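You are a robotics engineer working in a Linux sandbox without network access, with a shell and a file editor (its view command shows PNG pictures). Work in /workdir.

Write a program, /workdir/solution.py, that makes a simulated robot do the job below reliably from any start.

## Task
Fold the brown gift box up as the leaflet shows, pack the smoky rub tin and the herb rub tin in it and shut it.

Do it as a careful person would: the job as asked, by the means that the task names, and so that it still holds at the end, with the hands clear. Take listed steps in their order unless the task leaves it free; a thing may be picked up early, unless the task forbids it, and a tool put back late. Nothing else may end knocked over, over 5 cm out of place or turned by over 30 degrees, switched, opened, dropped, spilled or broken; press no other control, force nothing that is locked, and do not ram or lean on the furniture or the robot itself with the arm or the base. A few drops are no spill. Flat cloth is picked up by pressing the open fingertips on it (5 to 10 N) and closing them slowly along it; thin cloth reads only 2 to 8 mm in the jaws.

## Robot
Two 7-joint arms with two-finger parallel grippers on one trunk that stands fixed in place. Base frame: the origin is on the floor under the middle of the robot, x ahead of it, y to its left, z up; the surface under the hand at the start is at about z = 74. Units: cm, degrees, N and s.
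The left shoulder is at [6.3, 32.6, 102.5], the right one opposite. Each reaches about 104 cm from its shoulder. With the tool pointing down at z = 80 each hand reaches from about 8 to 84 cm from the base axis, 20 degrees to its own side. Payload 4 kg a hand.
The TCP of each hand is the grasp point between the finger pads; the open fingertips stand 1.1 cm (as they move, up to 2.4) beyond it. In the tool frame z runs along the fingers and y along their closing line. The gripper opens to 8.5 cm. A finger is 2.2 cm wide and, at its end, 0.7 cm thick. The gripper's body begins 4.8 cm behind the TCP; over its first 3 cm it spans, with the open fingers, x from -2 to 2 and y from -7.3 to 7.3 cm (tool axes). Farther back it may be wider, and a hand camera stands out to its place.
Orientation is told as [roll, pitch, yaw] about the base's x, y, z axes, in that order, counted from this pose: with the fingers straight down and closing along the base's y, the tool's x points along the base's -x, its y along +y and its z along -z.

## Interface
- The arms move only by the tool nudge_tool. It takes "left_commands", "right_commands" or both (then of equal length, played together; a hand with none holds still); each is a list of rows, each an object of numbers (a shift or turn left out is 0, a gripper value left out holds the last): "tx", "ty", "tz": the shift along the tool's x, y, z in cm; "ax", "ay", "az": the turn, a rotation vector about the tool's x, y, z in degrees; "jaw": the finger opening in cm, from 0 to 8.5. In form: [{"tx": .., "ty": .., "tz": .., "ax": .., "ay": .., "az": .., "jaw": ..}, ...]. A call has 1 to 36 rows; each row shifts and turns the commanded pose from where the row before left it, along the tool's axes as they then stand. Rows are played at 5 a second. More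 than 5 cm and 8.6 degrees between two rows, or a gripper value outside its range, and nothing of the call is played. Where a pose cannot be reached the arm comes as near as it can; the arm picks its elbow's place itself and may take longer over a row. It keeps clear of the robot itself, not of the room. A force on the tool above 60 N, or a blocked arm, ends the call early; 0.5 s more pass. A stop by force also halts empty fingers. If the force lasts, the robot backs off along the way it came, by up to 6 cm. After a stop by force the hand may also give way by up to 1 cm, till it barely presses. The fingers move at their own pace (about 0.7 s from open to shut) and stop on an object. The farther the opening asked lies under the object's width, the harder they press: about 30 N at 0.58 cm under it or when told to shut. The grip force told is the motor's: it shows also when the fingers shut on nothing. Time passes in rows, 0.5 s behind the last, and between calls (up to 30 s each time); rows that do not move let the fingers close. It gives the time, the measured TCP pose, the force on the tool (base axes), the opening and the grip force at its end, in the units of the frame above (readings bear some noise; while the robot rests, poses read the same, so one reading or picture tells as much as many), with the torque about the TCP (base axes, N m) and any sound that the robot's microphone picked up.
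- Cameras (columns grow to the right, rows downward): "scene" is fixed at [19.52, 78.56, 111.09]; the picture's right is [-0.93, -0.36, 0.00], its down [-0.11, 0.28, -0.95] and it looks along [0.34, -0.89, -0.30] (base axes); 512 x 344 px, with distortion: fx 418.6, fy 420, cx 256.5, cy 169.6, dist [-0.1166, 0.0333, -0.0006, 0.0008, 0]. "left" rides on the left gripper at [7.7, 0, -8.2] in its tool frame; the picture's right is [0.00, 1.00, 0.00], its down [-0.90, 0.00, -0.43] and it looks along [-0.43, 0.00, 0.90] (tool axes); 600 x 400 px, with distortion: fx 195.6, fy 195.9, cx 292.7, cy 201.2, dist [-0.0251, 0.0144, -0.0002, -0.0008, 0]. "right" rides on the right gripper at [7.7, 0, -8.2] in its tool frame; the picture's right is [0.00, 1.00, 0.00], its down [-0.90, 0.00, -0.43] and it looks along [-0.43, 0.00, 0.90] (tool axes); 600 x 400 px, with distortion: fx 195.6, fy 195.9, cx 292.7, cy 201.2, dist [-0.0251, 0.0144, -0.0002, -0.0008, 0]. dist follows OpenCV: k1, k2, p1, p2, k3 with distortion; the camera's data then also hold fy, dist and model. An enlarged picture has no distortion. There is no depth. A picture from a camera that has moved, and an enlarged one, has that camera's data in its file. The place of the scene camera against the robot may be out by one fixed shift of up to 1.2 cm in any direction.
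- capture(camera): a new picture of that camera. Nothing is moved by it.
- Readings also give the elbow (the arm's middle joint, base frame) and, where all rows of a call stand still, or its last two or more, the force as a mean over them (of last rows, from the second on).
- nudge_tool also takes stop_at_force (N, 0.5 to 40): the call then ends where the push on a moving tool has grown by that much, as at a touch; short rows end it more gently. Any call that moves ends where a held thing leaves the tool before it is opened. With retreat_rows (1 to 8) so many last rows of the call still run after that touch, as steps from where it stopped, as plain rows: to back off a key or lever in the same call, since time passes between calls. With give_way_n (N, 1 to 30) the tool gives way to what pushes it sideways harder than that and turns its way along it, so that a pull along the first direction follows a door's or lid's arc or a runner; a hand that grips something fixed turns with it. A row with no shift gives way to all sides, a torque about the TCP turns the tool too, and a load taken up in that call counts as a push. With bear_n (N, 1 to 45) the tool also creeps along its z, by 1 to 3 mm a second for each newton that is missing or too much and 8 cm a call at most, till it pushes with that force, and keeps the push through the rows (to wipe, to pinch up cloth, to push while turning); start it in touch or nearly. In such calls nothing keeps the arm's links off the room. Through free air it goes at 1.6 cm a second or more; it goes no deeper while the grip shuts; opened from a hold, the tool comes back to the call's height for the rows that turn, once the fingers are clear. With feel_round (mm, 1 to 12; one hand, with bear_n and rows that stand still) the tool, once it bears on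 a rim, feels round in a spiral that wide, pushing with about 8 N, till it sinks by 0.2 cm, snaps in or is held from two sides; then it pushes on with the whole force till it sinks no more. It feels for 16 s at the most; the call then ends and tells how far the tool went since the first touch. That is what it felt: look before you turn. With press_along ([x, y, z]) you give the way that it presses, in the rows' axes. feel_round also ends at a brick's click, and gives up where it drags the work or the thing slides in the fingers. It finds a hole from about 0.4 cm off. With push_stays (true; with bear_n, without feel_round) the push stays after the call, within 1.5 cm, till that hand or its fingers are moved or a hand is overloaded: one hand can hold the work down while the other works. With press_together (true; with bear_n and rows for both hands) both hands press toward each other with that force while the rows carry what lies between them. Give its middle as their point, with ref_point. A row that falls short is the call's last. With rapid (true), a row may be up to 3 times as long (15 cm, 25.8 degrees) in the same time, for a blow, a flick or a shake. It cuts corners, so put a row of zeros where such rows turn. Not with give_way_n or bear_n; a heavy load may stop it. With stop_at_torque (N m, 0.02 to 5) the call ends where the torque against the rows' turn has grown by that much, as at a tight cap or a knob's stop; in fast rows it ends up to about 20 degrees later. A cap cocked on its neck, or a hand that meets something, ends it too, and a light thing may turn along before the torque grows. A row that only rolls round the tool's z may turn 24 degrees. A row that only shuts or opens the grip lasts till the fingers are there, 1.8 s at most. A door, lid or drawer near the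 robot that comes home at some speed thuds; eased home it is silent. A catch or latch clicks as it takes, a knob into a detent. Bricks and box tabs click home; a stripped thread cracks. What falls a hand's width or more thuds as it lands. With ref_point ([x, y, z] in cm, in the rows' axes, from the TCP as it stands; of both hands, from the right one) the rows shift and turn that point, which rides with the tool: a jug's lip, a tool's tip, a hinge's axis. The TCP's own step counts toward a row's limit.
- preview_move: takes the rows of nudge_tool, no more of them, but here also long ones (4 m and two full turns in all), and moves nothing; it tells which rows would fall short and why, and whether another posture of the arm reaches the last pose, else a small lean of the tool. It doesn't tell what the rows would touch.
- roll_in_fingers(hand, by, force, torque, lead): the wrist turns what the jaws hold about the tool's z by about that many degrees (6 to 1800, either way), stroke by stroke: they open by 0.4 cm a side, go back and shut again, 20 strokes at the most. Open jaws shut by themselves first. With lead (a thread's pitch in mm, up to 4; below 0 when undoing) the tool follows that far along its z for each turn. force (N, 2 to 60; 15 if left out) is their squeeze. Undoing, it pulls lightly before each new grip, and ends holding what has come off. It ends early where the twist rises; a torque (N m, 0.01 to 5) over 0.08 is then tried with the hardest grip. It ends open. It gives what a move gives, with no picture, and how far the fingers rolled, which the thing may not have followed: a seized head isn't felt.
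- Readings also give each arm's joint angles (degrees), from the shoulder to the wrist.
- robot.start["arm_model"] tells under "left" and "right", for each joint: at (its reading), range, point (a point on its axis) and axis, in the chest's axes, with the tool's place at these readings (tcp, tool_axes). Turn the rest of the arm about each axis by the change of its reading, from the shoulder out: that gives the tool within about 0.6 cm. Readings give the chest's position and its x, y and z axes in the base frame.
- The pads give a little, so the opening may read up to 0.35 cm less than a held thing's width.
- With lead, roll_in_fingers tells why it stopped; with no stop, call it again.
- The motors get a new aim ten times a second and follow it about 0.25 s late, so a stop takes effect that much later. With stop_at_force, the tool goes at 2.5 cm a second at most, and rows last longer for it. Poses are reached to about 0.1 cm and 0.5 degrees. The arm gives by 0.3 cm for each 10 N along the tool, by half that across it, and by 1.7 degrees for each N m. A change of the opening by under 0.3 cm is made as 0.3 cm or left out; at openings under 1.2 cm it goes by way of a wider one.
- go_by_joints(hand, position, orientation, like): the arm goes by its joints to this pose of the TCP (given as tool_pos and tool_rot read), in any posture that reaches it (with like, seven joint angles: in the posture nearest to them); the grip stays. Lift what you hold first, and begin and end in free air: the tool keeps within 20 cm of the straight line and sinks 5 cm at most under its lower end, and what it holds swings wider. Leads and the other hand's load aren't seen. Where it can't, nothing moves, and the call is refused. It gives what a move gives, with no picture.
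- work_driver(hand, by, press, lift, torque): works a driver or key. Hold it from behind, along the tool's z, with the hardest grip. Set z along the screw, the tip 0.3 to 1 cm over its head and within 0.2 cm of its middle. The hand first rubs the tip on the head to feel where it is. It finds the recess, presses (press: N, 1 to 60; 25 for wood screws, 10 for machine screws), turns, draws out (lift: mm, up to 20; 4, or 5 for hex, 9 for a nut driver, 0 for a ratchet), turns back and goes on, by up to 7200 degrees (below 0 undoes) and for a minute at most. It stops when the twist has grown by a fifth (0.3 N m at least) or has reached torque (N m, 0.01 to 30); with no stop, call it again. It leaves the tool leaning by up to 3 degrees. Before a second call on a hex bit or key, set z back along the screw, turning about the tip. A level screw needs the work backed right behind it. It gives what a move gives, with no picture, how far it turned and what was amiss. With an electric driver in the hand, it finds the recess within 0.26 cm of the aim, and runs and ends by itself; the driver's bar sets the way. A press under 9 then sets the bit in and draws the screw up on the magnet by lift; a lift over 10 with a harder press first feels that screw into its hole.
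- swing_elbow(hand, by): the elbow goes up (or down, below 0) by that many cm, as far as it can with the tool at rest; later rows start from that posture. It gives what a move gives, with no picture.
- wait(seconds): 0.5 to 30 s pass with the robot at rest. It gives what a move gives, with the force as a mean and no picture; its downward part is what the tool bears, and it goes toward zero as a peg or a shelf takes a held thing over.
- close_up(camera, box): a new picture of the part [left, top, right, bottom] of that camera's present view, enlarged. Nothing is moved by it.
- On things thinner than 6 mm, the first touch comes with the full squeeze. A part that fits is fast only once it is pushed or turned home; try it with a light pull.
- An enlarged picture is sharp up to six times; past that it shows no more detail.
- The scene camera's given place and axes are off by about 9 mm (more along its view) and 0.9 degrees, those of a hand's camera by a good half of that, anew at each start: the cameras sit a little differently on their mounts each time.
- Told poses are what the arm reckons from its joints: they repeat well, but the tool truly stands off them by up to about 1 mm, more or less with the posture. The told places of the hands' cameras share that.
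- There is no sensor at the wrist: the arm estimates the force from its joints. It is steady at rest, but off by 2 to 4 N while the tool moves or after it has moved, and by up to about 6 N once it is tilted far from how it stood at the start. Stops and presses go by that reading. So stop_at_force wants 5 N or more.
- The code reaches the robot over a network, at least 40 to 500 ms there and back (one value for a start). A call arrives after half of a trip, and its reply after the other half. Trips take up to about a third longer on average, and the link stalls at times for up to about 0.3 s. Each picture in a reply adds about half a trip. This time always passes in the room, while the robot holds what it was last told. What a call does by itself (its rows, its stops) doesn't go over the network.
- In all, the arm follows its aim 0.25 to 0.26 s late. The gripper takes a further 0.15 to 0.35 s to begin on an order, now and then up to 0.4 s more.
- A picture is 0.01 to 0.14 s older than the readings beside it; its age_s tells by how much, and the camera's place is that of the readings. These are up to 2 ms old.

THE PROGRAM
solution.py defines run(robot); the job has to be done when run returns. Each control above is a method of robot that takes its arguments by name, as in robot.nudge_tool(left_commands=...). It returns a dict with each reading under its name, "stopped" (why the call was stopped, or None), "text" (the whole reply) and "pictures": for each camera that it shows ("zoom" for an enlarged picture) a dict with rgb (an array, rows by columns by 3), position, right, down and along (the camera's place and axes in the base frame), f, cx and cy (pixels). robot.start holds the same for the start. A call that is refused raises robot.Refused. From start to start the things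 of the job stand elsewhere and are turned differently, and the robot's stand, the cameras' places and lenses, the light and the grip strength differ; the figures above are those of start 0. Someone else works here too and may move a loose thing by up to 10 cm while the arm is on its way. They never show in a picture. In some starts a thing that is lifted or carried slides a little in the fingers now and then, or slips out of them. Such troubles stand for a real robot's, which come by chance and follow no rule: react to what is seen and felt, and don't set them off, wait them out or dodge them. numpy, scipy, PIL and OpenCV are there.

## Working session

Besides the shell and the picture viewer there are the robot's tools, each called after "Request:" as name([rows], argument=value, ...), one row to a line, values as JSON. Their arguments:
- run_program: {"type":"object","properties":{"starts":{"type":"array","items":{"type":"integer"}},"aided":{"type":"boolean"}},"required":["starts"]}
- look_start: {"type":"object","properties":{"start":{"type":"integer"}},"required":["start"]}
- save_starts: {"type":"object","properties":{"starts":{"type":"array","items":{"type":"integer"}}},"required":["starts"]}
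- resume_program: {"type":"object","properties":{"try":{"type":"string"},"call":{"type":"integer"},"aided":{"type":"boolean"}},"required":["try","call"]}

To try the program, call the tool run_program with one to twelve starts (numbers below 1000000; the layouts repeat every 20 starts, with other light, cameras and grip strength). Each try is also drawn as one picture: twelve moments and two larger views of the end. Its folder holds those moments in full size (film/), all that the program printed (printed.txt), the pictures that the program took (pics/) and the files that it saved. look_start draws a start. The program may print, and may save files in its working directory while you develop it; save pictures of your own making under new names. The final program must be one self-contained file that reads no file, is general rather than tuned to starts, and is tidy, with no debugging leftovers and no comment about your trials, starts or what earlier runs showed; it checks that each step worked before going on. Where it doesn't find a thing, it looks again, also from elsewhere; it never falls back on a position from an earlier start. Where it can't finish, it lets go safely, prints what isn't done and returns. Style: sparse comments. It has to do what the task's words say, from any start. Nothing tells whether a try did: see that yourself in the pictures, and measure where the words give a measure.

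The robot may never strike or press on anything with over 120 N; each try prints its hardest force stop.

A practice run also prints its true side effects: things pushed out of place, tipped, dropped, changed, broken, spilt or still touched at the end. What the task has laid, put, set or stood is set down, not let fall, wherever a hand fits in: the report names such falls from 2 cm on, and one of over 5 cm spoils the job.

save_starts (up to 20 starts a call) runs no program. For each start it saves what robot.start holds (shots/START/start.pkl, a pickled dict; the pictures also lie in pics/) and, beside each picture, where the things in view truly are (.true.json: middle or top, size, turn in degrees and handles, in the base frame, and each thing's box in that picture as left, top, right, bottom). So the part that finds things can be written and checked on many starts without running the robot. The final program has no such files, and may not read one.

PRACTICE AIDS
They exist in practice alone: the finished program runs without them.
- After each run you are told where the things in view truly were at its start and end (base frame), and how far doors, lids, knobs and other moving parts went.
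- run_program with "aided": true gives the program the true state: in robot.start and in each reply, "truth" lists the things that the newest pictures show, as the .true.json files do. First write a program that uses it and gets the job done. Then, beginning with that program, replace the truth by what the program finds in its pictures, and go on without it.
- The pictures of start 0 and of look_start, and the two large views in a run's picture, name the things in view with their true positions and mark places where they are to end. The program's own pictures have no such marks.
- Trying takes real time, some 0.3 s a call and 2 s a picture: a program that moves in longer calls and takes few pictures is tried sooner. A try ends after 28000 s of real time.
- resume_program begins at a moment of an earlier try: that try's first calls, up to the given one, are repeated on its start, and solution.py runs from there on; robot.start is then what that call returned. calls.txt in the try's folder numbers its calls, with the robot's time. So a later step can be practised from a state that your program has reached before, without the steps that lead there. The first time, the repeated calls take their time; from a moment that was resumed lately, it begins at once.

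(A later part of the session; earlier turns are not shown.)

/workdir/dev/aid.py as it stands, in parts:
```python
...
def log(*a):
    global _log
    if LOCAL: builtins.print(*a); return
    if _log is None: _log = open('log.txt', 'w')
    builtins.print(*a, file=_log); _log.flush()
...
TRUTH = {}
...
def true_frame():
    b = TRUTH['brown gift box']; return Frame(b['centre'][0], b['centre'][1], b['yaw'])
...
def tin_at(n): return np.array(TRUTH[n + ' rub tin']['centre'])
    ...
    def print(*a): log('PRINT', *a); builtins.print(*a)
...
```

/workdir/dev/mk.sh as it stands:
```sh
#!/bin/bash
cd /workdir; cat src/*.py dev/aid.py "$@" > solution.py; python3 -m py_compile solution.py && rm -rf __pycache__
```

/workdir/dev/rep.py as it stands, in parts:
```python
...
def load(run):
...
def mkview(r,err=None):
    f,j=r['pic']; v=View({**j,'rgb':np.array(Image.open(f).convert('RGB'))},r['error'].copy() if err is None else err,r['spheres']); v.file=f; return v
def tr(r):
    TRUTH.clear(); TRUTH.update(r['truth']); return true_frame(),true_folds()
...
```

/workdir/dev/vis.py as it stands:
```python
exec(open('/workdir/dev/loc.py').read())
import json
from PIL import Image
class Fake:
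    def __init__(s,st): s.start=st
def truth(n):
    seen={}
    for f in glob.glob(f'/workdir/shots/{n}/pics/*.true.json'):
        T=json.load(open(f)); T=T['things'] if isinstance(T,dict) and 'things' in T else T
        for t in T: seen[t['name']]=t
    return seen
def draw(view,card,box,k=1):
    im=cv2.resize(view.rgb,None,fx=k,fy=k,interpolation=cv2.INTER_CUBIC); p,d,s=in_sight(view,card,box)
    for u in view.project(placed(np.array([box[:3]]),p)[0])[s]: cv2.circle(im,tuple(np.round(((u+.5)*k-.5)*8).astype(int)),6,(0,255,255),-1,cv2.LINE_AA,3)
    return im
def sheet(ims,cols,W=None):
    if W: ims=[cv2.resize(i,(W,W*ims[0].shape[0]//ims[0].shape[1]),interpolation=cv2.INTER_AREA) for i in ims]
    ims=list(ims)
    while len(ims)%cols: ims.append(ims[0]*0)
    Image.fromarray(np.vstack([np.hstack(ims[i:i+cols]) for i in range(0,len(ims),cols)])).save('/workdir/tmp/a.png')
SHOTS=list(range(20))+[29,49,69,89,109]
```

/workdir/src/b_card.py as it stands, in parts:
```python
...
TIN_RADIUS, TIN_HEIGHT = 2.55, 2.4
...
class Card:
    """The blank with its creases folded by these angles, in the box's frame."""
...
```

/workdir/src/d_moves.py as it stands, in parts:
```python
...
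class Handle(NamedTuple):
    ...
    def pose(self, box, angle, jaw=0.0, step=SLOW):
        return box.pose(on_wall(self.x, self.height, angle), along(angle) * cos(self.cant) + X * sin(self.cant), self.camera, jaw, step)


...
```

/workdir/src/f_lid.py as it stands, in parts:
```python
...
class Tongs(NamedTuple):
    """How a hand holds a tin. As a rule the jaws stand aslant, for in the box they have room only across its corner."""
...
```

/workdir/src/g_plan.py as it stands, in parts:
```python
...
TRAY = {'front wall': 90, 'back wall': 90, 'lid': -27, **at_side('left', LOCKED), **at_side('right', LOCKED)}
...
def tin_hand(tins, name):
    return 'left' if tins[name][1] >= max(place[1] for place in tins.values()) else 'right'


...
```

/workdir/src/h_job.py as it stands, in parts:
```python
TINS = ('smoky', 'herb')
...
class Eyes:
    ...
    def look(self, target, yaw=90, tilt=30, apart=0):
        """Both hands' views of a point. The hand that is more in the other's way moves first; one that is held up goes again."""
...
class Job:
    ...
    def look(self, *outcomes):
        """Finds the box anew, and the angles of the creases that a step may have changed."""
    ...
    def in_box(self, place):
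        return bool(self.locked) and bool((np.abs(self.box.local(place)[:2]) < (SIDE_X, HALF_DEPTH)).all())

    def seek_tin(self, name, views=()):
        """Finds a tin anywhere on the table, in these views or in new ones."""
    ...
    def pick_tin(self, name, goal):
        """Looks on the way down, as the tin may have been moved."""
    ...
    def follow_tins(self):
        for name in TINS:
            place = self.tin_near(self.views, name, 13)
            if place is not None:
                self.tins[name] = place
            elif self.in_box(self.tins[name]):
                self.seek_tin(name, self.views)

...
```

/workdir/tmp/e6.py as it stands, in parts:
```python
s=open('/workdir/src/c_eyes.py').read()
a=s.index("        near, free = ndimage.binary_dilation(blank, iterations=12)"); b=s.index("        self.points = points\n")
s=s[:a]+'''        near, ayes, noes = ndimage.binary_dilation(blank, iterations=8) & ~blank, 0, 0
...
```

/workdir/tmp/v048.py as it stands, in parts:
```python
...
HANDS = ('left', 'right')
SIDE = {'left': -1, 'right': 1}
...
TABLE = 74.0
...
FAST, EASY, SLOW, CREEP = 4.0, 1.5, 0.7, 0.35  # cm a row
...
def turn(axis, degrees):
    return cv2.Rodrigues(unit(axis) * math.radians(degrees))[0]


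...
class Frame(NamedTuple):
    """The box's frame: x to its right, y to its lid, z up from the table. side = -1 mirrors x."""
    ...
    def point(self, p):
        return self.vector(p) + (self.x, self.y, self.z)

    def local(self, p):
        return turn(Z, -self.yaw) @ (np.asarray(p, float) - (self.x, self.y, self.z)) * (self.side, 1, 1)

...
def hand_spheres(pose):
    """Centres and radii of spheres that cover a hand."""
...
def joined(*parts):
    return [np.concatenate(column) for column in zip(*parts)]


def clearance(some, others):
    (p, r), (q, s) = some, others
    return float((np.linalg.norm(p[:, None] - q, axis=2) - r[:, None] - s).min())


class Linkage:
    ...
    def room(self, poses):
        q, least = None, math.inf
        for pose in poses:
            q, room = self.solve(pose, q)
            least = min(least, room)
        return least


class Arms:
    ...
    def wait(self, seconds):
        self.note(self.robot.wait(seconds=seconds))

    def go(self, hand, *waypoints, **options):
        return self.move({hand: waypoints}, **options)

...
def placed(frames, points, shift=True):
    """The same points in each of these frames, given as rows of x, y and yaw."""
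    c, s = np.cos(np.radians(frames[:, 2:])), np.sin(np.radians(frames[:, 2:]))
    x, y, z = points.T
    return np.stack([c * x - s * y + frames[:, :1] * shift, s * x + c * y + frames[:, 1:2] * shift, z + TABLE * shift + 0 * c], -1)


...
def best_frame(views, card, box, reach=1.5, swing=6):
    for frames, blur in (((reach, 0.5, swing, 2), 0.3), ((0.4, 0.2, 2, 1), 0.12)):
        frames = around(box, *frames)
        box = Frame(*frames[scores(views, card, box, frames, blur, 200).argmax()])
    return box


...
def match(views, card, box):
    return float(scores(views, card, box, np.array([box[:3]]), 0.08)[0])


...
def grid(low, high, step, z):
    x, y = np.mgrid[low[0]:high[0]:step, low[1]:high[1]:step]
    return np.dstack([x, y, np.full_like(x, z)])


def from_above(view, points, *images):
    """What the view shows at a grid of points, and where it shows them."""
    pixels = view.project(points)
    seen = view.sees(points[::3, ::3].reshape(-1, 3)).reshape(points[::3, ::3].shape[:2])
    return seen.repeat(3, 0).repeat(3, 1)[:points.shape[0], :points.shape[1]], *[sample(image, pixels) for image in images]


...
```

```bash
cd /workdir && export OMP_NUM_THREADS=1 && cat > tmp/x_drop.py <<'EOF'
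def tin_true(job, name):
    t = TRUTH[name + ' rub tin']; return np.round(true_frame().local(t['centre']), 1), t['tilt'], t['yaw']
def by_truth(job):
    def near(views, name, reach):
        t = TRUTH.get(name + ' rub tin')
        return None if t is None else np.array(t['centre']) + Z * 1.2
    job.tin_near = near
def main(job):
    arms = job.arms
    job.look(); job.seek_tin('smoky'); job.seek_tin('herb'); by_truth(job)
    names = ['smoky', 'herb']
    for x, vx in ((11, 0), (10, 0), (9, 0), (7, 0), (6, 0), (5.2, 0), (15, 1), (13.5, 1), (12, 1), (10.5, 1), (9, 1), (8, 0)):
        name = names[0]; hand = tin_hand(job.tins, name); s = SIDE[hand]
        start = job.tins[name]; taking = job.pick_tin(name, job.box.point((0, 0, 0))); tongs = Tongs(hand)
        at = lambda x, jaw=4.3: tongs.pose(job.box.point((s * x, 0.2, 0)), 8.4, jaw, 2.5)
        arms.go(hand, taking.pose(start, 8.4, step=EASY), at(17))
        if vx: arms.go(hand, at(x), at(x - 2.5, 7), at(min(x - 5, 3), 7))
        else: arms.go(hand, at(x)); arms.go(hand, *[at(x, 7)] * 3)
        arms.wait(2)
        job.look(); job.follow_tins()
        p, tilt, yaw = tin_true(job, name)
        log('DROP', name, x, vx, '->', p, 'tilt', tilt, 'yaw', yaw, arms.reading['t'])
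        if 10 < tilt < 170 or (not job.in_box(job.tins[name]) and abs(p[0]) < 14 and p[1] > 3):
            names.pop(0)
            if not names: break
EOF
sh dev/mk.sh tmp/state.py tmp/x_drop.py
```

```text
(no output)
```

Request:
resume_program(try="047_start198", call=260, aided=true)

```text
start 198: the program ran to its end; ended at 794 s after 105 calls; force stops 0; side effects: rub smoky was dropped, not set down; rub herb was dropped, not set down; smoky rub tin was let fall 6 cm into its place; herb rub tin was let fall 6 cm into its place; picture: runs/052_start198/film.png
truly, at the start (base frame, cm): brown gift box middle [51.1, -3.8, 74.1], turned -89.0 degrees; smoky rub tin middle [37.5, 8.0, 75.2], turned 98.0 degrees; brown gift box inside top [51.5, -3.8, 74.3], turned -89.0 degrees; herb rub tin middle [50.5, -41.3, 75.2], turned -24.0 degrees; brown gift box left wall top middle [50.9, 10.4, 74.1], turned to -0.0 degrees (shut 90.0, open 0.0); brown gift box left inner wall middle [50.8, 13.4, 74.1], turned to -0.0 degrees (shut 90.0, open 0.0); brown gift box left outer wall middle [50.9, 7.3, 74.1], turned to -0.0 degrees (shut 90.0, open 0.0); brown gift box left back ear middle [58.7, 6.6, 74.1], turned to 0.0 degrees (shut 90.0, open 0.0); brown gift box left front ear middle [43.2, 6.3, 74.1], turned to -0.0 degrees (shut 90.0, open 0.0); brown gift box left lid wing middle [66.6, 5.6, 74.1], turned to 0.0 degrees (shut 90.0, open 0.0); brown gift box back wall middle [59.0, -3.7, 74.1], turned to -0.0 degrees (shut 90.0, open 0.0); brown gift box front wall middle [43.2, -3.9, 74.1], turned to 0.0 degrees (shut 90.0, open 0.0); brown gift box lid middle [66.7, -3.5, 74.1], turned to -0.0 degrees (shut 90.0, open 0.0); brown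 gift box right inner wall middle [51.4, -21.0, 74.1], turned to -0.0 degrees (shut 90.0, open 0.0); brown gift box right wall top middle [51.3, -18.0, 74.1], turned to -0.0 degrees (shut 90.0, open 0.0); brown gift box tuck flap middle [74.1, -3.4, 74.1], turned to -0.0 degrees (shut 90.0, open 0.0)
truly, at the end (base frame, cm): brown gift box middle [49.7, -12.4, 74.1], turned -91.0 degrees; smoky rub tin middle [50.0, -6.9, 76.9], turned 180.0 degrees; brown gift box inside top [50.1, -12.4, 74.3], turned -91.0 degrees; herb rub tin middle [49.8, -17.3, 76.9], turned 0.0 degrees; brown gift box right lid wing middle [57.7, -21.6, 83.8], turned to 0.1 degrees (shut 90.0, open 0.0); brown gift box left lid wing middle [57.9, -3.3, 83.8], turned to -1.2 degrees (shut 90.0, open 0.0); brown gift box tuck flap middle [62.0, -12.5, 89.8], turned to 0.6 degrees (shut 90.0, open 0.0); brown gift box right wall top middle [49.6, -20.4, 79.7], turned to 82.6 degrees (shut 90.0, open 0.0); brown gift box left wall top middle [49.8, -4.4, 79.7], turned to 83.2 degrees (shut 90.0, open 0.0); brown gift box lid middle [57.8, -12.5, 83.8], turned to -34.1 degrees (shut 90.0, open 0.0); brown gift box right outer wall middle [49.6, -20.7, 76.9], turned to 89.5 degrees (shut 90.0, open 0.0); brown gift box left outer wall middle [49.8, -4.0, 76.9], turned to 89.5 degrees (shut 90.0, open 0.0); brown gift box right back ear middle [52.6, -20.4, 76.8], turned to 89.4 degrees (shut 90.0, open 0.0); brown gift box left back ear middle [52.7, -4.4, 76.8], turned to 89.4 degrees (shut 90.0, open 0.0); brown gift box right inner wall middle [49.6, -20.0, 77.1], turned to 96.6 degrees (shut 90.0, open 0.0); brown gift box left inner wall middle [49.8, -4.7, 77.1], turned to 96.0 degrees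 (shut 90.0, open 0.0)
truly, parts that move: brown gift box left wall top turns from 90 (shut) to 0 (open) degrees: -0 at the start, -0 to 83.2 on the way, 83.2 at the end; brown gift box left inner wall turns from 90 (shut) to 0 (open) degrees: -0 at the start, -0 to 96.1 on the way, 96 at the end; brown gift box left outer wall turns from 90 (shut) to 0 (open) degrees: -0 at the start, -0 to 89.5 on the way, 89.5 at the end; brown gift box left back ear turns from 90 (shut) to 0 (open) degrees: 0 at the start, 0 to 89.4 on the way, 89.4 at the end; brown gift box left front ear turns from 90 (shut) to 0 (open) degrees: -0 at the start, -0 to 89.4 on the way, 89.4 at the end; brown gift box left lid wing turns from 90 (shut) to 0 (open) degrees: 0 at the start, -1.2 to 0.2 on the way, -1.2 at the end; brown gift box back wall turns from 90 (shut) to 0 (open) degrees: -0 at the start, -0 to 89.3 on the way, 89.3 at the end; brown gift box front wall turns from 90 (shut) to 0 (open) degrees: 0 at the start, 0 to 89.9 on the way, 89.9 at the end
```

```bash
cd /workdir; cp tmp/v048.py solution.py; grep -E "DROP|Trace|Error|Fail|STOP|box\(|KEY" runs/052_*/log.txt | cut -c1-200
```

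```text
taketin1 673s LWT=83 RWT=82 L=-34 LOW=90 ROW=90 RBE=89 LBE=89 LIW=96 RIW=97 BW=89 FW=90 LFE=89 box(49.6,-12.1,-0.1) -90 t0 L:F0,0,-1 w7.97 R:F-1,-2,-1 w3.00 
DROP smoky 11 0 -> [-11.    0.3   1.2] tilt 0 yaw 103.0 689.4
DROP smoky 10 0 -> [-15.1   0.8   1.2] tilt 180 yaw -123.0 714.2
main3 730s box(49.7,-12.4,-0.1) -91 t0 L:w7.03 
DROP smoky 9 0 -> [-23.7  -0.3   1.2] tilt 180 yaw 175.0 740.7
DROP smoky 7 0 -> [-5.5  0.3  2.9] tilt 90 yaw 180.0 767.3
DROP herb 6 0 -> [4.9 0.2 2.9] tilt 90 yaw 0.0 793.5
```

```bash
cd /workdir && cat tmp/dry2.py; cat tmp/b3.py | head -60; nproc
```

```text
import sys,pickle
from PIL import Image
src=open('/workdir/dev/dry.py').read()
src=src.replace("bench=Bench([View(st['pictures'][h],np.zeros(6),job.arms.spheres()) for h in HANDS],b)","run=[k for k in C if int(k[-3:])%20==n][0]; bench=Bench([mkview(r) for r in C[run][0]],Frame(*C[run][1]))")
rep=open('/workdir/dev/rep.py').read()
import re
pre,post=src.split("def truth(n):",1)
exec(pre)
exec(re.search(r'def mkview.*?(?=\ndef |\n[a-zA-Z_])',rep,re.S).group(0))
C,lay=pickle.load(open('/workdir/tmp/surveys.pk','rb'))
exec("def truth(n):"+post)
exec(open('/workdir/dev/rep.py').read())
import pickle
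from multiprocessing import Pool
C,lay=pickle.load(open('/workdir/tmp/surveys.pk','rb'))
class Rb: start=pickle.load(open('/workdir/shots/19/start.pkl','rb'))
def one(run):
    R,T=C[run]; V=[mkview(r) for r in R]; T=Frame(*T); b=Bench(V,T); tr(R[5]); tins={n:tin_at(n)+(0,0,1.2) for n in TINS}; arms=Arms(Rb); t=time.process_time()
    try: p=_plan(arms,b,T,tins,[])
    except Failed: return run+' FAILED'
    pk=plan_parking(arms,b,tins,p.swept); n=int(run[-3:])%20; s=''
    if n in lay:
        L=Frame(*lay[n]['centre'][:2],lay[n]['yaw']); edge=np.array([L.point((x,-9.65,0)) for x in np.arange(-21,21.1,1)])
        pts=np.concatenate([placed(np.array([f[:3] for f in route(b,c,f0,f1)[1:]]),c.points).reshape(-1,3) for c,f0,f1 in ((Card({'front wall':70}),T,p.back),(Card(STANDING),p.back,p.sides))])
        q=np.array([L.local(x) for x in pts[::3]]); q=q[np.abs(q[:,0])<22]; s=f'gap {(-9.65-q[:,1]).min():.1f}'
    return ' '.join(map(str,[run[-3:],p.handle.hand[0],p.bearing,*[np.round(f[:2]).astype(int) for f in p[3:6]],p.closer[0],{k[0]:np.round(v[:2]).astype(int).tolist() for k,v in pk.items()},s,f'{time.process_time()-t:.0f}s']))
cv2.setNumThreads(1)
with Pool(2) as p: print(*p.map(one,sorted(C,key=lambda k:int(k[-3:])%20),1),sep='\n')
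2
```

```bash
cd /workdir && export OMP_NUM_THREADS=1 && python3 - <<'EOF'
import sys,glob,cv2,numpy as np
d='runs/052_start198'
caps=[l.split() for l in open(d+'/calls.txt') if 'capture' in l]
pics=sorted(p for p in glob.glob(d+'/pics/*.png') if not p.split('/')[-1].startswith('000'))
print(len(caps),len(pics)); print([(c[1]) for c in caps][-30:]); print([p.split('/')[-1] for p in pics][-30:])
ims=[cv2.imread(p)[20:300,120:480] for p in pics[-14:-12]+pics[-10:-8]+pics[-6:-4]+pics[-2:]]
cv2.imwrite('tmp/a.png',np.vstack([np.hstack(ims[:4]),np.hstack(ims[4:])]))
EOF
```

```text
66 28
['583.2', '583.4', '641.8', '642.0', '646.6', '646.8', '654.4', '654.6', '663.5', '663.7', '669.9', '671.3', '689.5', '689.7', '695.6', '697.0', '714.3', '714.5', '720.3', '721.7', '740.8', '741.0', '747.3', '748.7', '767.4', '767.6', '773.8', '775.3', '793.6', '793.8']
['307_left.png', '308_right.png', '313_left.png', '314_right.png', '319_left.png', '320_right.png', '325_left.png', '326_right.png', '330_left.png', '332_left.png', '343_left.png', '344_right.png', '348_left.png', '350_left.png', '361_left.png', '362_right.png', '366_left.png', '368_left.png', '378_left.png', '379_right.png', '383_left.png', '385_left.png', '396_left.png', '397_right.png', '401_right.png', '403_right.png', '414_left.png', '415_right.png']
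```

View /workdir/tmp/a.png

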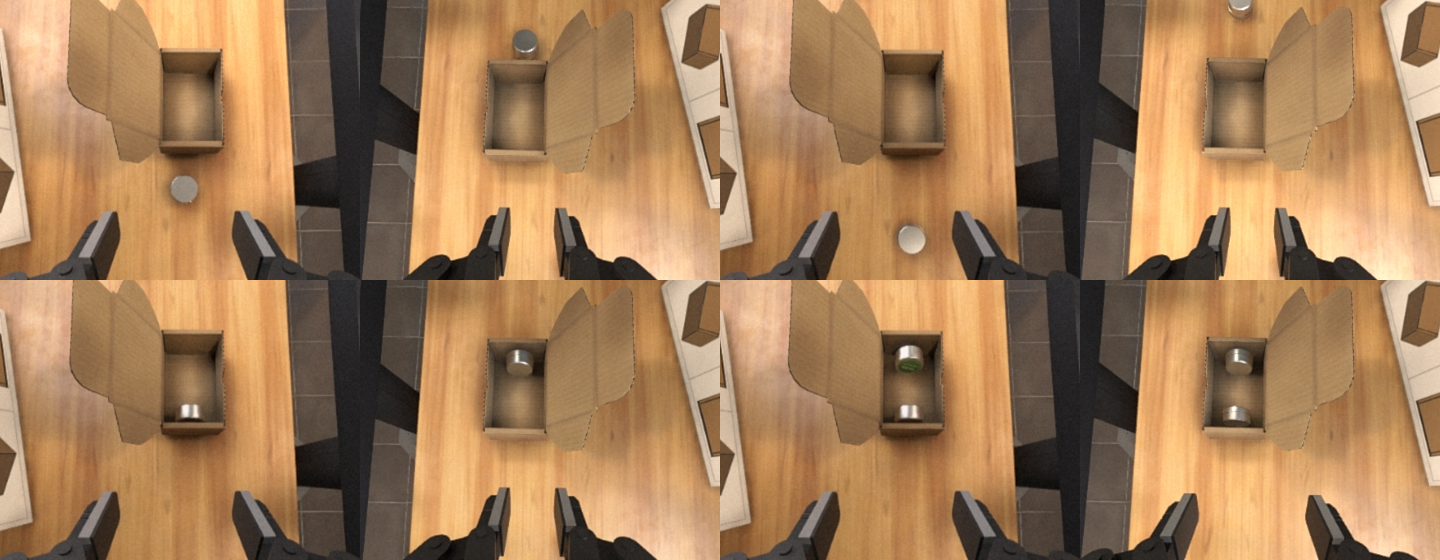

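```bash
cd /workdir && cat dev/rep.py; cat dev/dry.py | head -80; cat dev/sub.py
```

```text
"""Replays recorded looks."""
exec(open('/workdir/dev/vis.py').read())
from resume import recs
def load(run):
    d=f'/workdir/runs/{run}'; P={}
    for f in sorted(glob.glob(d+'/pics/*_left.json')+glob.glob(d+'/pics/*_right.json')):
        j=json.load(open(f)); P.setdefault(tuple(np.round(j['position'],2)),[]).append((f[:-5]+'.png',j))
    V={}; out=[]; used={}
    for k,r in recs(d+'/rec.pk'):
        if k=='view':
            key_=min(P,key=lambda q:math.dist(q,r['key'])); i=used[key_]=used.get(key_,-1)+1
            r['pic']=P[key_][min(i,len(P[key_])-1)]; V[r['key']]=r
        if k=='locate': r['vs']=[V[q] for q in r['views']]; r['truth']=r['vs'][-1]['truth']; r['t']=r['vs'][-1]['t']
        out.append((k,r))
    return out
def mkview(r,err=None):
    f,j=r['pic']; v=View({**j,'rgb':np.array(Image.open(f).convert('RGB'))},r['error'].copy() if err is None else err,r['spheres']); v.file=f; return v
def tr(r):
    TRUTH.clear(); TRUTH.update(r['truth']); return true_frame(),true_folds()
def crop(view,card,box,k=3,half=(110,80),at=(0,3,4)):
    im=draw(view,card,box,k); u=view.project(box.point(at)[None])[0]; x=int(np.clip(u[0]-half[0],0,600-2*half[0])); y=int(np.clip(u[1]-half[1],0,400-2*half[1]))
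    return im[y*k:(y+2*half[1])*k,x*k:(x+2*half[0])*k]
"""Kinematic dry run of the whole job with ideal outcomes: room between the arms, to the joints' limits and to the card."""
import sys,glob,pickle,json,os,collections; os.chdir('/workdir/tmp')
for _f in sorted(glob.glob('/workdir/src/*.py')): exec(compile(open(_f).read(),_f,'exec'))
def truth(n):
    seen={}
    for f in glob.glob(f'/workdir/shots/{n}/pics/*.true.json'):
        T=json.load(open(f)); T=T['things'] if isinstance(T,dict) and 'things' in T else T
        for t in T: seen[t['name']]=t
    return seen
class Robot:
    class Refused(Exception): pass
    def __init__(s,st):
        s.start=st; s.L={h:Linkage(st['arm_model'][h],st['chest position']) for h in HANDS}; s.q={h:np.array(st[h+'_joint angles']) for h in HANDS}
        s.P={h:(np.array(st[h+'_tool_pos']),Rotation.from_euler('xyz',st[h+'_tool_rot'],degrees=True).as_matrix()@DOWN) for h in HANDS}; s.jaw=dict.fromkeys(HANDS,8.5); s.t=0; s.worst={}; s.job=None; s.swings=0
    def pose(s,h): p,R=s.P[h]; return Pose(p+R[:,2]*finger_length(s.jaw[h]),R,s.jaw[h])
    def reply(s):
        r={'t':s.t,'stopped':None,'heard':'click'}
        for h in HANDS:
            r[h+'_tool_pos']=s.P[h][0]; r[h+'_tool_rot']=Rotation.from_matrix(s.P[h][1]@DOWN).as_euler('xyz',degrees=True); r[h+'_grip_width']=s.jaw[h]; r[h+'_ft_force']=[0,0,30]; r[h+'_grasp_force']=0; r[h+'_joint angles']=s.q[h]
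        return r
    def where(s):
        f=sys._getframe(2); names=[]
        while f:
            if f.f_code.co_name not in ('go','move','<lambda>','<genexpr>','see_to','nudge_tool','<listcomp>'): names.append(f.f_code.co_name)
            f=f.f_back
        return '<'.join(names[:2]) if names[0] in ('travel','rise','swing') else names[0]
    def bad(s,k,v,lim):
        if v<lim and v<s.worst.get(k,99): s.worst[k]=round(float(v),1)
    def nudge_tool(s,left_commands=None,right_commands=None,**k):
        C={h:c for h,c in zip(HANDS,(left_commands,right_commands)) if c}; w=s.where(); n=len(next(iter(C.values())))
        for i in range(n):
            for h,c in C.items():
                r=c[i]; p,R=s.P[h]; s.P[h]=p+R@[r['tx'],r['ty'],r['tz']],R@Rotation.from_rotvec([r['ax'],r['ay'],r['az']],degrees=True).as_matrix(); s.jaw[h]=r.get('jaw',s.jaw[h])
                assert np.linalg.norm([r['tx'],r['ty'],r['tz']])<=5 and np.linalg.norm([r['ax'],r['ay'],r['az']])<=8.6
                s.q[h],room=s.L[h].solve(s.pose(h),s.q[h]); q=s.q[h]; lim=s.L[h].limits; j=np.minimum(q-lim[:,0],lim[:,1]-q).argmin()
                s.bad(f'{w} {h[0]}q{j+1 if room>-100 else "far"}',min(q[j]-lim[j,0],lim[j,1]-q[j]) if room>-100 else -99,-14 if j in (0,2,4) else -3)
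            if i%2==0 or i==n-1:
                A={h:s.L[h].spheres(s.q[h]) for h in HANDS}; Hh={h:hand_spheres(s.pose(h)) for h in HANDS}
                s.bad(w+' ARM',min(clearance(joined(A['left'],Hh['left']),A['right']),clearance(A['left'],Hh['right'])),2); s.bad(w+' HAND',clearance(Hh['left'],Hh['right']),1.0 if 'travel' in w else 0.3)
                if w.startswith(('travel','rise')) and s.job.box:
                    key=(s.job.box,str(s.job.folds))
                    if getattr(s,'key',0)!=key: s.key=key; s.pts=placed(np.array([s.job.box[:3]]),Card(s.job.folds).points)[0]
                    for h in C: s.bad(w+' CARD',clearance(Hh[h],(s.pts,np.zeros(len(s.pts)))),0.7)
        s.t+=n*.2+.7; return s.reply()
    def wait(s,seconds): s.t+=seconds; return s.reply()
    def go_by_joints(s,hand,position,orientation,like):
        s.P[hand]=np.array(position),Rotation.from_euler('xyz',orientation,degrees=True).as_matrix()@DOWN; s.q[hand]=s.L[hand].solve(s.pose(hand),np.array(like))[0]; s.t+=8; s.swings+=1; return s.reply()
class Blind:
    def sees(s,p): return [False]
def dry(n):
    global locate,find_tin,best_frame,match,holds_tin
    st=pickle.load(open(f'/workdir/shots/{n}/start.pkl','rb')); T=truth(n); b=T['brown gift box']; b=Frame(*b['centre'][:2],b['yaw']); r=Robot(st); job=r.job=Job(r)
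    bench=Bench([View(st['pictures'][h],np.zeros(6),job.arms.spheres()) for h in HANDS],b)
    def survey():
        job.box,job.bench,job.views=b,bench,[Blind()]; t=np.clip(b.point((0,5,0)),(36,-25,0),(58,25,TABLE)); job.eyes.look_again(t,1); job.eyes.look(t)
    job.survey=survey; job.eyes.view=lambda *a:Blind(); job.check_grip=lambda h:None
    locate=lambda v,box,be,ex:(box,{**be,**ex[0]},1); best_frame=lambda v,c,b,*a:b; match=lambda *a:1; holds_tin=lambda *a:True
    find_tin=lambda v,name,*a:job.tins[name]*(1,1,0)+(0,0,TABLE+2.4) if name in job.tins else np.array(T[name+' rub tin']['centre'])+(0,0,1.2)
    job.let_go=lambda:None
    try:
        for part in job.steps(): pass
    except Failed as e: print('FAILED',part,e)
    p=job.plan; print(n,f'{r.t:.0f}s sw{r.swings}',p and (p.handle.hand[0],*[np.round(f[:2]).astype(int).tolist() for f in p[3:6]],p.closer[0]),', '.join(f'{k} {v}' for k,v in r.worst.items()),flush=True)
if __name__=='__main__':
    for n in sys.argv[1:]: dry(int(n))
def sub(f,a,b,n=1):
    f='/workdir/'+f; s=open(f).read(); assert s.count(a)==n,(f,a,s.count(a)); open(f,'w').write(s.replace(a,b))
```

```bash
cd /workdir && export OMP_NUM_THREADS=1 && cat > tmp/t1.py <<'EOF'
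exec(open('/workdir/dev/rep.py').read())
class Tin:
    """The rims of a tin that show from above, as it lies on a face or stands on edge with its axis along x."""

    def __init__(self, on_edge):
        self.on_edge = on_edge
        if on_edge:
            rims = [(X * side * TIN_HEIGHT / 2 + Z * TIN_RADIUS, turn(X, angle) @ Z, X) for side in (-1, 1) for angle in range(-90, 91, 6)]
        else:
            rims = [(Z * TIN_HEIGHT, turn(Z, angle) @ X, Z) for angle in range(0, 360, 6)]
        centres, spokes, axes = np.array(rims).transpose(1, 0, 2)
        self.points, self.directions = centres + spokes * TIN_RADIUS, np.cross(axes, spokes)

    def edges(self, eye):
        return self.points, self.directions, np.ones(len(self.points), bool)

def greyness(views, points):
    total = 0
    for view in views:
        seen, warmth, redness = from_above(view, points, view.warmth, view.redness)
        grey = np.clip(0.45 - np.abs(warmth) - np.abs(redness) / 2, 0, 0.25) * 4
        total += (ndimage.gaussian_filter(grey, 2) - 2 * ndimage.gaussian_filter(grey, 8)) * seen
    return total / len(views)
ims=[]
for run in sys.argv[1:]:
  for k,r in load(run):
    if k!='locate': continue
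    T,F=tr(r); V=[mkview(v) for v in r['vs']]; box=Frame(*r['out'][0])
    pts=grid(np.subtract(box[:2],28),np.add(box[:2],28),0.5,TABLE+3.5); g=greyness(V,pts)
    print(r['t'],[(np.round(tin_at(n),1).tolist(),TRUTH[n+' rub tin']['tilt']) for n in TINS])
    ims.append(cv2.resize(np.clip(g*255+60,0,255).astype(np.uint8),None,fx=2,fy=2))
    for _ in range(3):
        i=np.unravel_index(g.argmax(),g.shape); p=pts[i]; s=g[i]; g[np.linalg.norm(pts-p,axis=2)<4]=-1
        out=[]
        for e in (False,True):
            tin=Tin(e); f=best_frame(V,tin,Frame(*p[:2],0),2.5,90*e); out.append((np.round(f[:3],1).tolist(),round(match(V,tin,f),2)))
        print('   ',np.round(p[:2],1),round(float(s),2),out)
while len(ims)%6: ims.append(ims[0]*0)
cv2.imwrite('/workdir/tmp/a.png',np.vstack([np.hstack(ims[i:i+6]) for i in range(0,len(ims),6)]))
EOF
python3 tmp/t1.py 052_start198
```

```text
646.5 [([35.1, 15.1, 75.2], 0), ([61.1, -41.1, 75.2], 0)]
    [ 69.6 -40. ] 0.19 [([69.1, -40.5, 2.0], 0.23), ([69.9, -40.0, 56.0], 0.47)]
    [69.6 15. ] 0.16 [([70.0, 17.0, -2.0], 0.22), ([72.0, 17.4, -54.0], 0.47)]
    [ 36.1 -40. ] 0.14 [([36.2, -40.7, -2.0], 0.21), ([35.4, -40.0, -58.0], 0.43)]
689.4 [([49.9, -1.1, 75.2], 0), ([61.1, -41.1, 75.2], 0)]
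    [ 69.6 -40.1] 0.18 [([68.7, -40.2, 2.0], 0.21), ([70.3, -40.1, 57.0], 0.46)]
    [68.6 14.9] 0.14 [([69.1, 12.4, 2.0], 0.15), ([66.6, 14.2, 1.0], 0.28)]
    [ 36.1 -40.1] 0.13 [([35.9, -40.8, -2.0], 0.22), ([35.3, -40.1, -56.0], 0.44)]
714.2 [([50.8, 2.8, 75.2], 180), ([61.1, -41.1, 75.2], 0)]
    [50.7  2.2] 0.57 [([50.9, 2.7, -2.0], 0.91), ([49.7, 3.2, -60.0], 0.25)]
    [ 69.7 -40.3] 0.17 [([69.2, -40.3, 2.0], 0.25), ([70.4, -40.0, 58.0], 0.47)]
    [68.2 14.7] 0.15 [([68.3, 12.0, 0.0], 0.12), ([66.1, 12.2, -16.0], 0.23)]
740.7 [([49.8, 11.3, 75.2], 180), ([61.1, -41.1, 75.2], 0)]
    [50.2 10.2] 0.36 [([49.9, 11.2, 1.0], 0.93), ([50.4, 11.5, 78.0], 0.41)]
    [ 36.2 -40.3] 0.14 [([36.5, -40.8, -2.0], 0.2), ([35.3, -40.5, -57.0], 0.46)]
    [68.7 14.7] 0.13 [([68.9, 12.0, -2.0], 0.17), ([66.5, 13.8, 0.0], 0.23)]
767.3 [([50.0, -6.9, 76.9], 90), ([61.1, -41.1, 75.2], 0)]
    [50.2 -6.9] 0.44 [([49.9, -6.9, 2.0], 0.33), ([50.0, -6.9, -88.0], 0.44)]
    [ 69.7 -40.4] 0.18 [([69.4, -40.9, 2.0], 0.22), ([70.4, -40.4, 57.0], 0.49)]
    [68.7 14.6] 0.14 [([68.3, 11.7, -2.0], 0.18), ([66.7, 13.7, 0.0], 0.25)]
793.5 [([50.0, -6.9, 76.9], 90), ([49.8, -17.3, 76.9], 90)]
    [50.2 -6.9] 0.42 [([49.9, -6.9, 0.0], 0.32), ([50.0, -6.9, 92.0], 0.4)]
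    [ 50.2 -17.9] 0.41 [([49.7, -17.7, -2.0], 0.42), ([49.9, -17.4, 87.0], 0.51)]
    [ 66.7 -36.4] 0.14 [([64.7, -34.4, -2.0], 0.25), ([66.7, -35.9, 23.0], 0.3)]Traceback (most recent call last):
  File "/workdir/tmp/t1.py", line 39, in <module>
    cv2.imwrite('/workdir/tmp/a.png',np.vstack([np.hstack(ims[i:i+6]) for i in range(0,len(ims),6)]))
                                                ~~~~~~~~~^^^^^^^^^^^^
    return _nx.concatenate(arrs, 1, dtype=dtype, casting=casting)
           ~~~~~~~~~~~~~~~^^^^^^^^^^^^^^^^^^^^^^^^^^^^^^^^^^^^^^^
ValueError: all the input array dimensions except for the concatenation axis must match exactly, but along dimension 0, the array at index 0 has size 224 and the array at index 1 has size 226
```

```bash
cd /workdir && export OMP_NUM_THREADS=1 && cat > tmp/t2.py <<'EOF'
import glob,pickle
for _f in sorted(glob.glob('/workdir/src/*.py')): exec(compile(open(_f).read(),_f,'exec'))
class Rb: start=pickle.load(open('/workdir/shots/19/start.pkl','rb'))
arms=Arms(Rb)
for yaw,lo in ((90,-32),(135,-35),(180,-35),(45,-35),(0,-38),(-90,-38),(225,-38)):
    out=[]
    for bx,by in ((48,-2),(48,-17),(56,-2),(42,-8)):
        box=Frame(bx,by,270); pts=placed(np.array([box[:3]]),Card(TRAY).points)[0]
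        for hand in HANDS:
            spot=box.point((24*SIDE[hand],-3,0)); poses=[Tongs(hand,t,yaw).pose(spot,1.2,6) for t in (0,lo/2,lo,0,25,lo+90)]
            out.append((round(arms.linkage[hand].room(poses)),round(clearance(joined(*map(hand_spheres,poses)),(pts,0)),1)))
    print(yaw,lo,out,round(min((c[:,2]-r).min() for c,r in [(lambda s:(s[0][:6],s[1][:6]))(hand_spheres(p)) for p in poses])-74,1))
EOF
python3 tmp/t2.py; python3 tmp/b3.py | cut -c1-120
```

```text
90 -32 [(28, 0.7), (29, 0.7), (31, 0.7), (27, 0.7), (44, 0.7), (45, 0.7), (17, 0.7), (17, 0.7)] 1.0
135 -35 [(-1, 0.5), (2, 0.5), (-3, 0.5), (19, 0.5), (12, 0.5), (14, 0.5), (-15, 0.5), (1, 0.5)] 1.7
180 -35 [(-10, 7.0), (-14, 7.0), (-2, 7.0), (-14, 7.0), (1, 7.0), (-2, 7.0), (-27, 7.0), (-100, 7.0)] 1.7
45 -35 [(19, 7.0), (14, 7.0), (41, 7.0), (2, 7.0), (21, 7.0), (17, 7.0), (21, 7.0), (-1, 7.0)] 1.7
0 -38 [(-6, 6.5), (-9, 6.5), (-3, 6.5), (-8, 6.5), (-100, 6.5), (-16, 6.5), (-7, 6.5), (-24, 6.5)] 2.3
-90 -38 [(6, 0.5), (6, 0.5), (7, 0.5), (4, 0.5), (18, 0.5), (17, 0.5), (0, 0.5), (-4, 0.5)] 2.3
225 -38 [(-5, 5.3), (-9, 5.3), (12, 5.3), (-18, 5.3), (8, 5.3), (4, 5.3), (-5, 5.3), (-29, 5.3)] 2.3
120 l 30 [44  4] [48 -2] [ 46 -21] r {'s': [59, 32], 'h': [59, -27]}  3s
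140 l 30 [44  4] [48 -2] [ 46 -21] r {'s': [59, 32], 'h': [43, -44]}  3s
121 l 30 [46  6] [48 -2] [ 46 -21] r {'s': [59, 31], 'h': [59, -31]}  4s
141 l 30 [46  6] [48 -2] [ 46 -21] r {'s': [59, 31], 'h': [59, -32]}  4s
122 l 30 [42  2] [ 50 -12] [ 46 -21] r {'s': [35, 15], 'h': [57, -53]}  5s
142 l 30 [42  2] [ 50 -12] [ 46 -21] r {'s': [35, 15], 'h': [55, -54]}  5s
123 r -30 [44 -4] [48 -2] [ 46 -21] r {'s': [59, 25], 'h': [37, -43]}  3s
143 r -30 [44 -4] [48 -2] [ 46 -21] r {'s': [59, 25], 'h': [37, -43]}  3s
164 r -30 [44 -4] [48 -2] [ 46 -21] r {'s': [59, 32]}  2s
125 r -30 [44 -4] [48 -2] [ 46 -21] r {'s': [59, 27]} gap 4.6 3s
145 r -30 [44 -4] [48 -2] [ 46 -21] r {'s': [59, 27]} gap 4.6 3s
166 l 30 [44  4] [48 -2] [ 46 -21] r {'s': [33, 19], 'h': [36, -43]} gap 2.0 3s
127 l 30 [44  4] [48 -2] [ 46 -21] r {'s': [65, 21], 'h': [37, -43]}  3s
147 l 30 [44  4] [48 -2] [ 46 -21] r {'s': [67, 20], 'h': [37, -43]}  3s
168 r -15 [44 -4] [48 -2] [ 46 -21] r {'h': [33, -19]}  3s
149 l 15 [44  4] [48 -2] [ 46 -21] r {'s': [33, 16]} gap 13.6 3s
169 l 15 [44  4] [48 -2] [ 46 -21] r {'s': [33, 16]} gap 13.6 3s
170 l 30 [44  4] [48 -2] [ 46 -21] r {'s': [59, 25], 'h': [37, -43]} gap 1.5 5s
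171 l 30 [44  4] [48 -2] [ 46 -21] r {'s': [59, 25]}  2s
132 r -30 [ 44 -14] [ 50 -10] [ 46 -21] r {'h': [35, -44]} gap 4.5 5s
172 r -30 [ 44 -14] [ 50 -10] [ 46 -21] r {'h': [35, -44]} gap 5.4 5s
173 l 15 [40  4] [46  0] [46 17] l {'s': [24, -17], 'h': [35, -44]} gap 2.0 3s
134 r -45 [44 -4] [48  6] [46 21] l {'s': [59, 30], 'h': [33, -18]}  2s
154 r -45 [44 -4] [48 -2] [ 46 -21] r {'s': [59, 30], 'h': [33, -18]}  2s
135 l 30 [44  6] [48  2] [46 21] l {} gap 6.9 6s
155 l 30 [44  6] [48  2] [46 21] l {} gap 6.9 6s
176 l 60 [44  4] [48 -2] [ 46 -21] r {'s': [59, 26], 'h': [37, -43]}  4s
137 r -30 [44 -4] [48 -2] [ 46 -21] r {'s': [59, 32], 'h': [59, -27]}  3s
177 r -30 [44 -4] [48 -2] [ 46 -21] r {'s': [59, 32], 'h': [59, -27]}  3s
139 l 60 [44  4] [48 -2] [ 46 -21] r {'s': [33, 19], 'h': [35, -44]}  2s
179 l 60 [44  4] [48 -2] [ 46 -21] r {'s': [33, 19], 'h': [35, -44]}  2s
```

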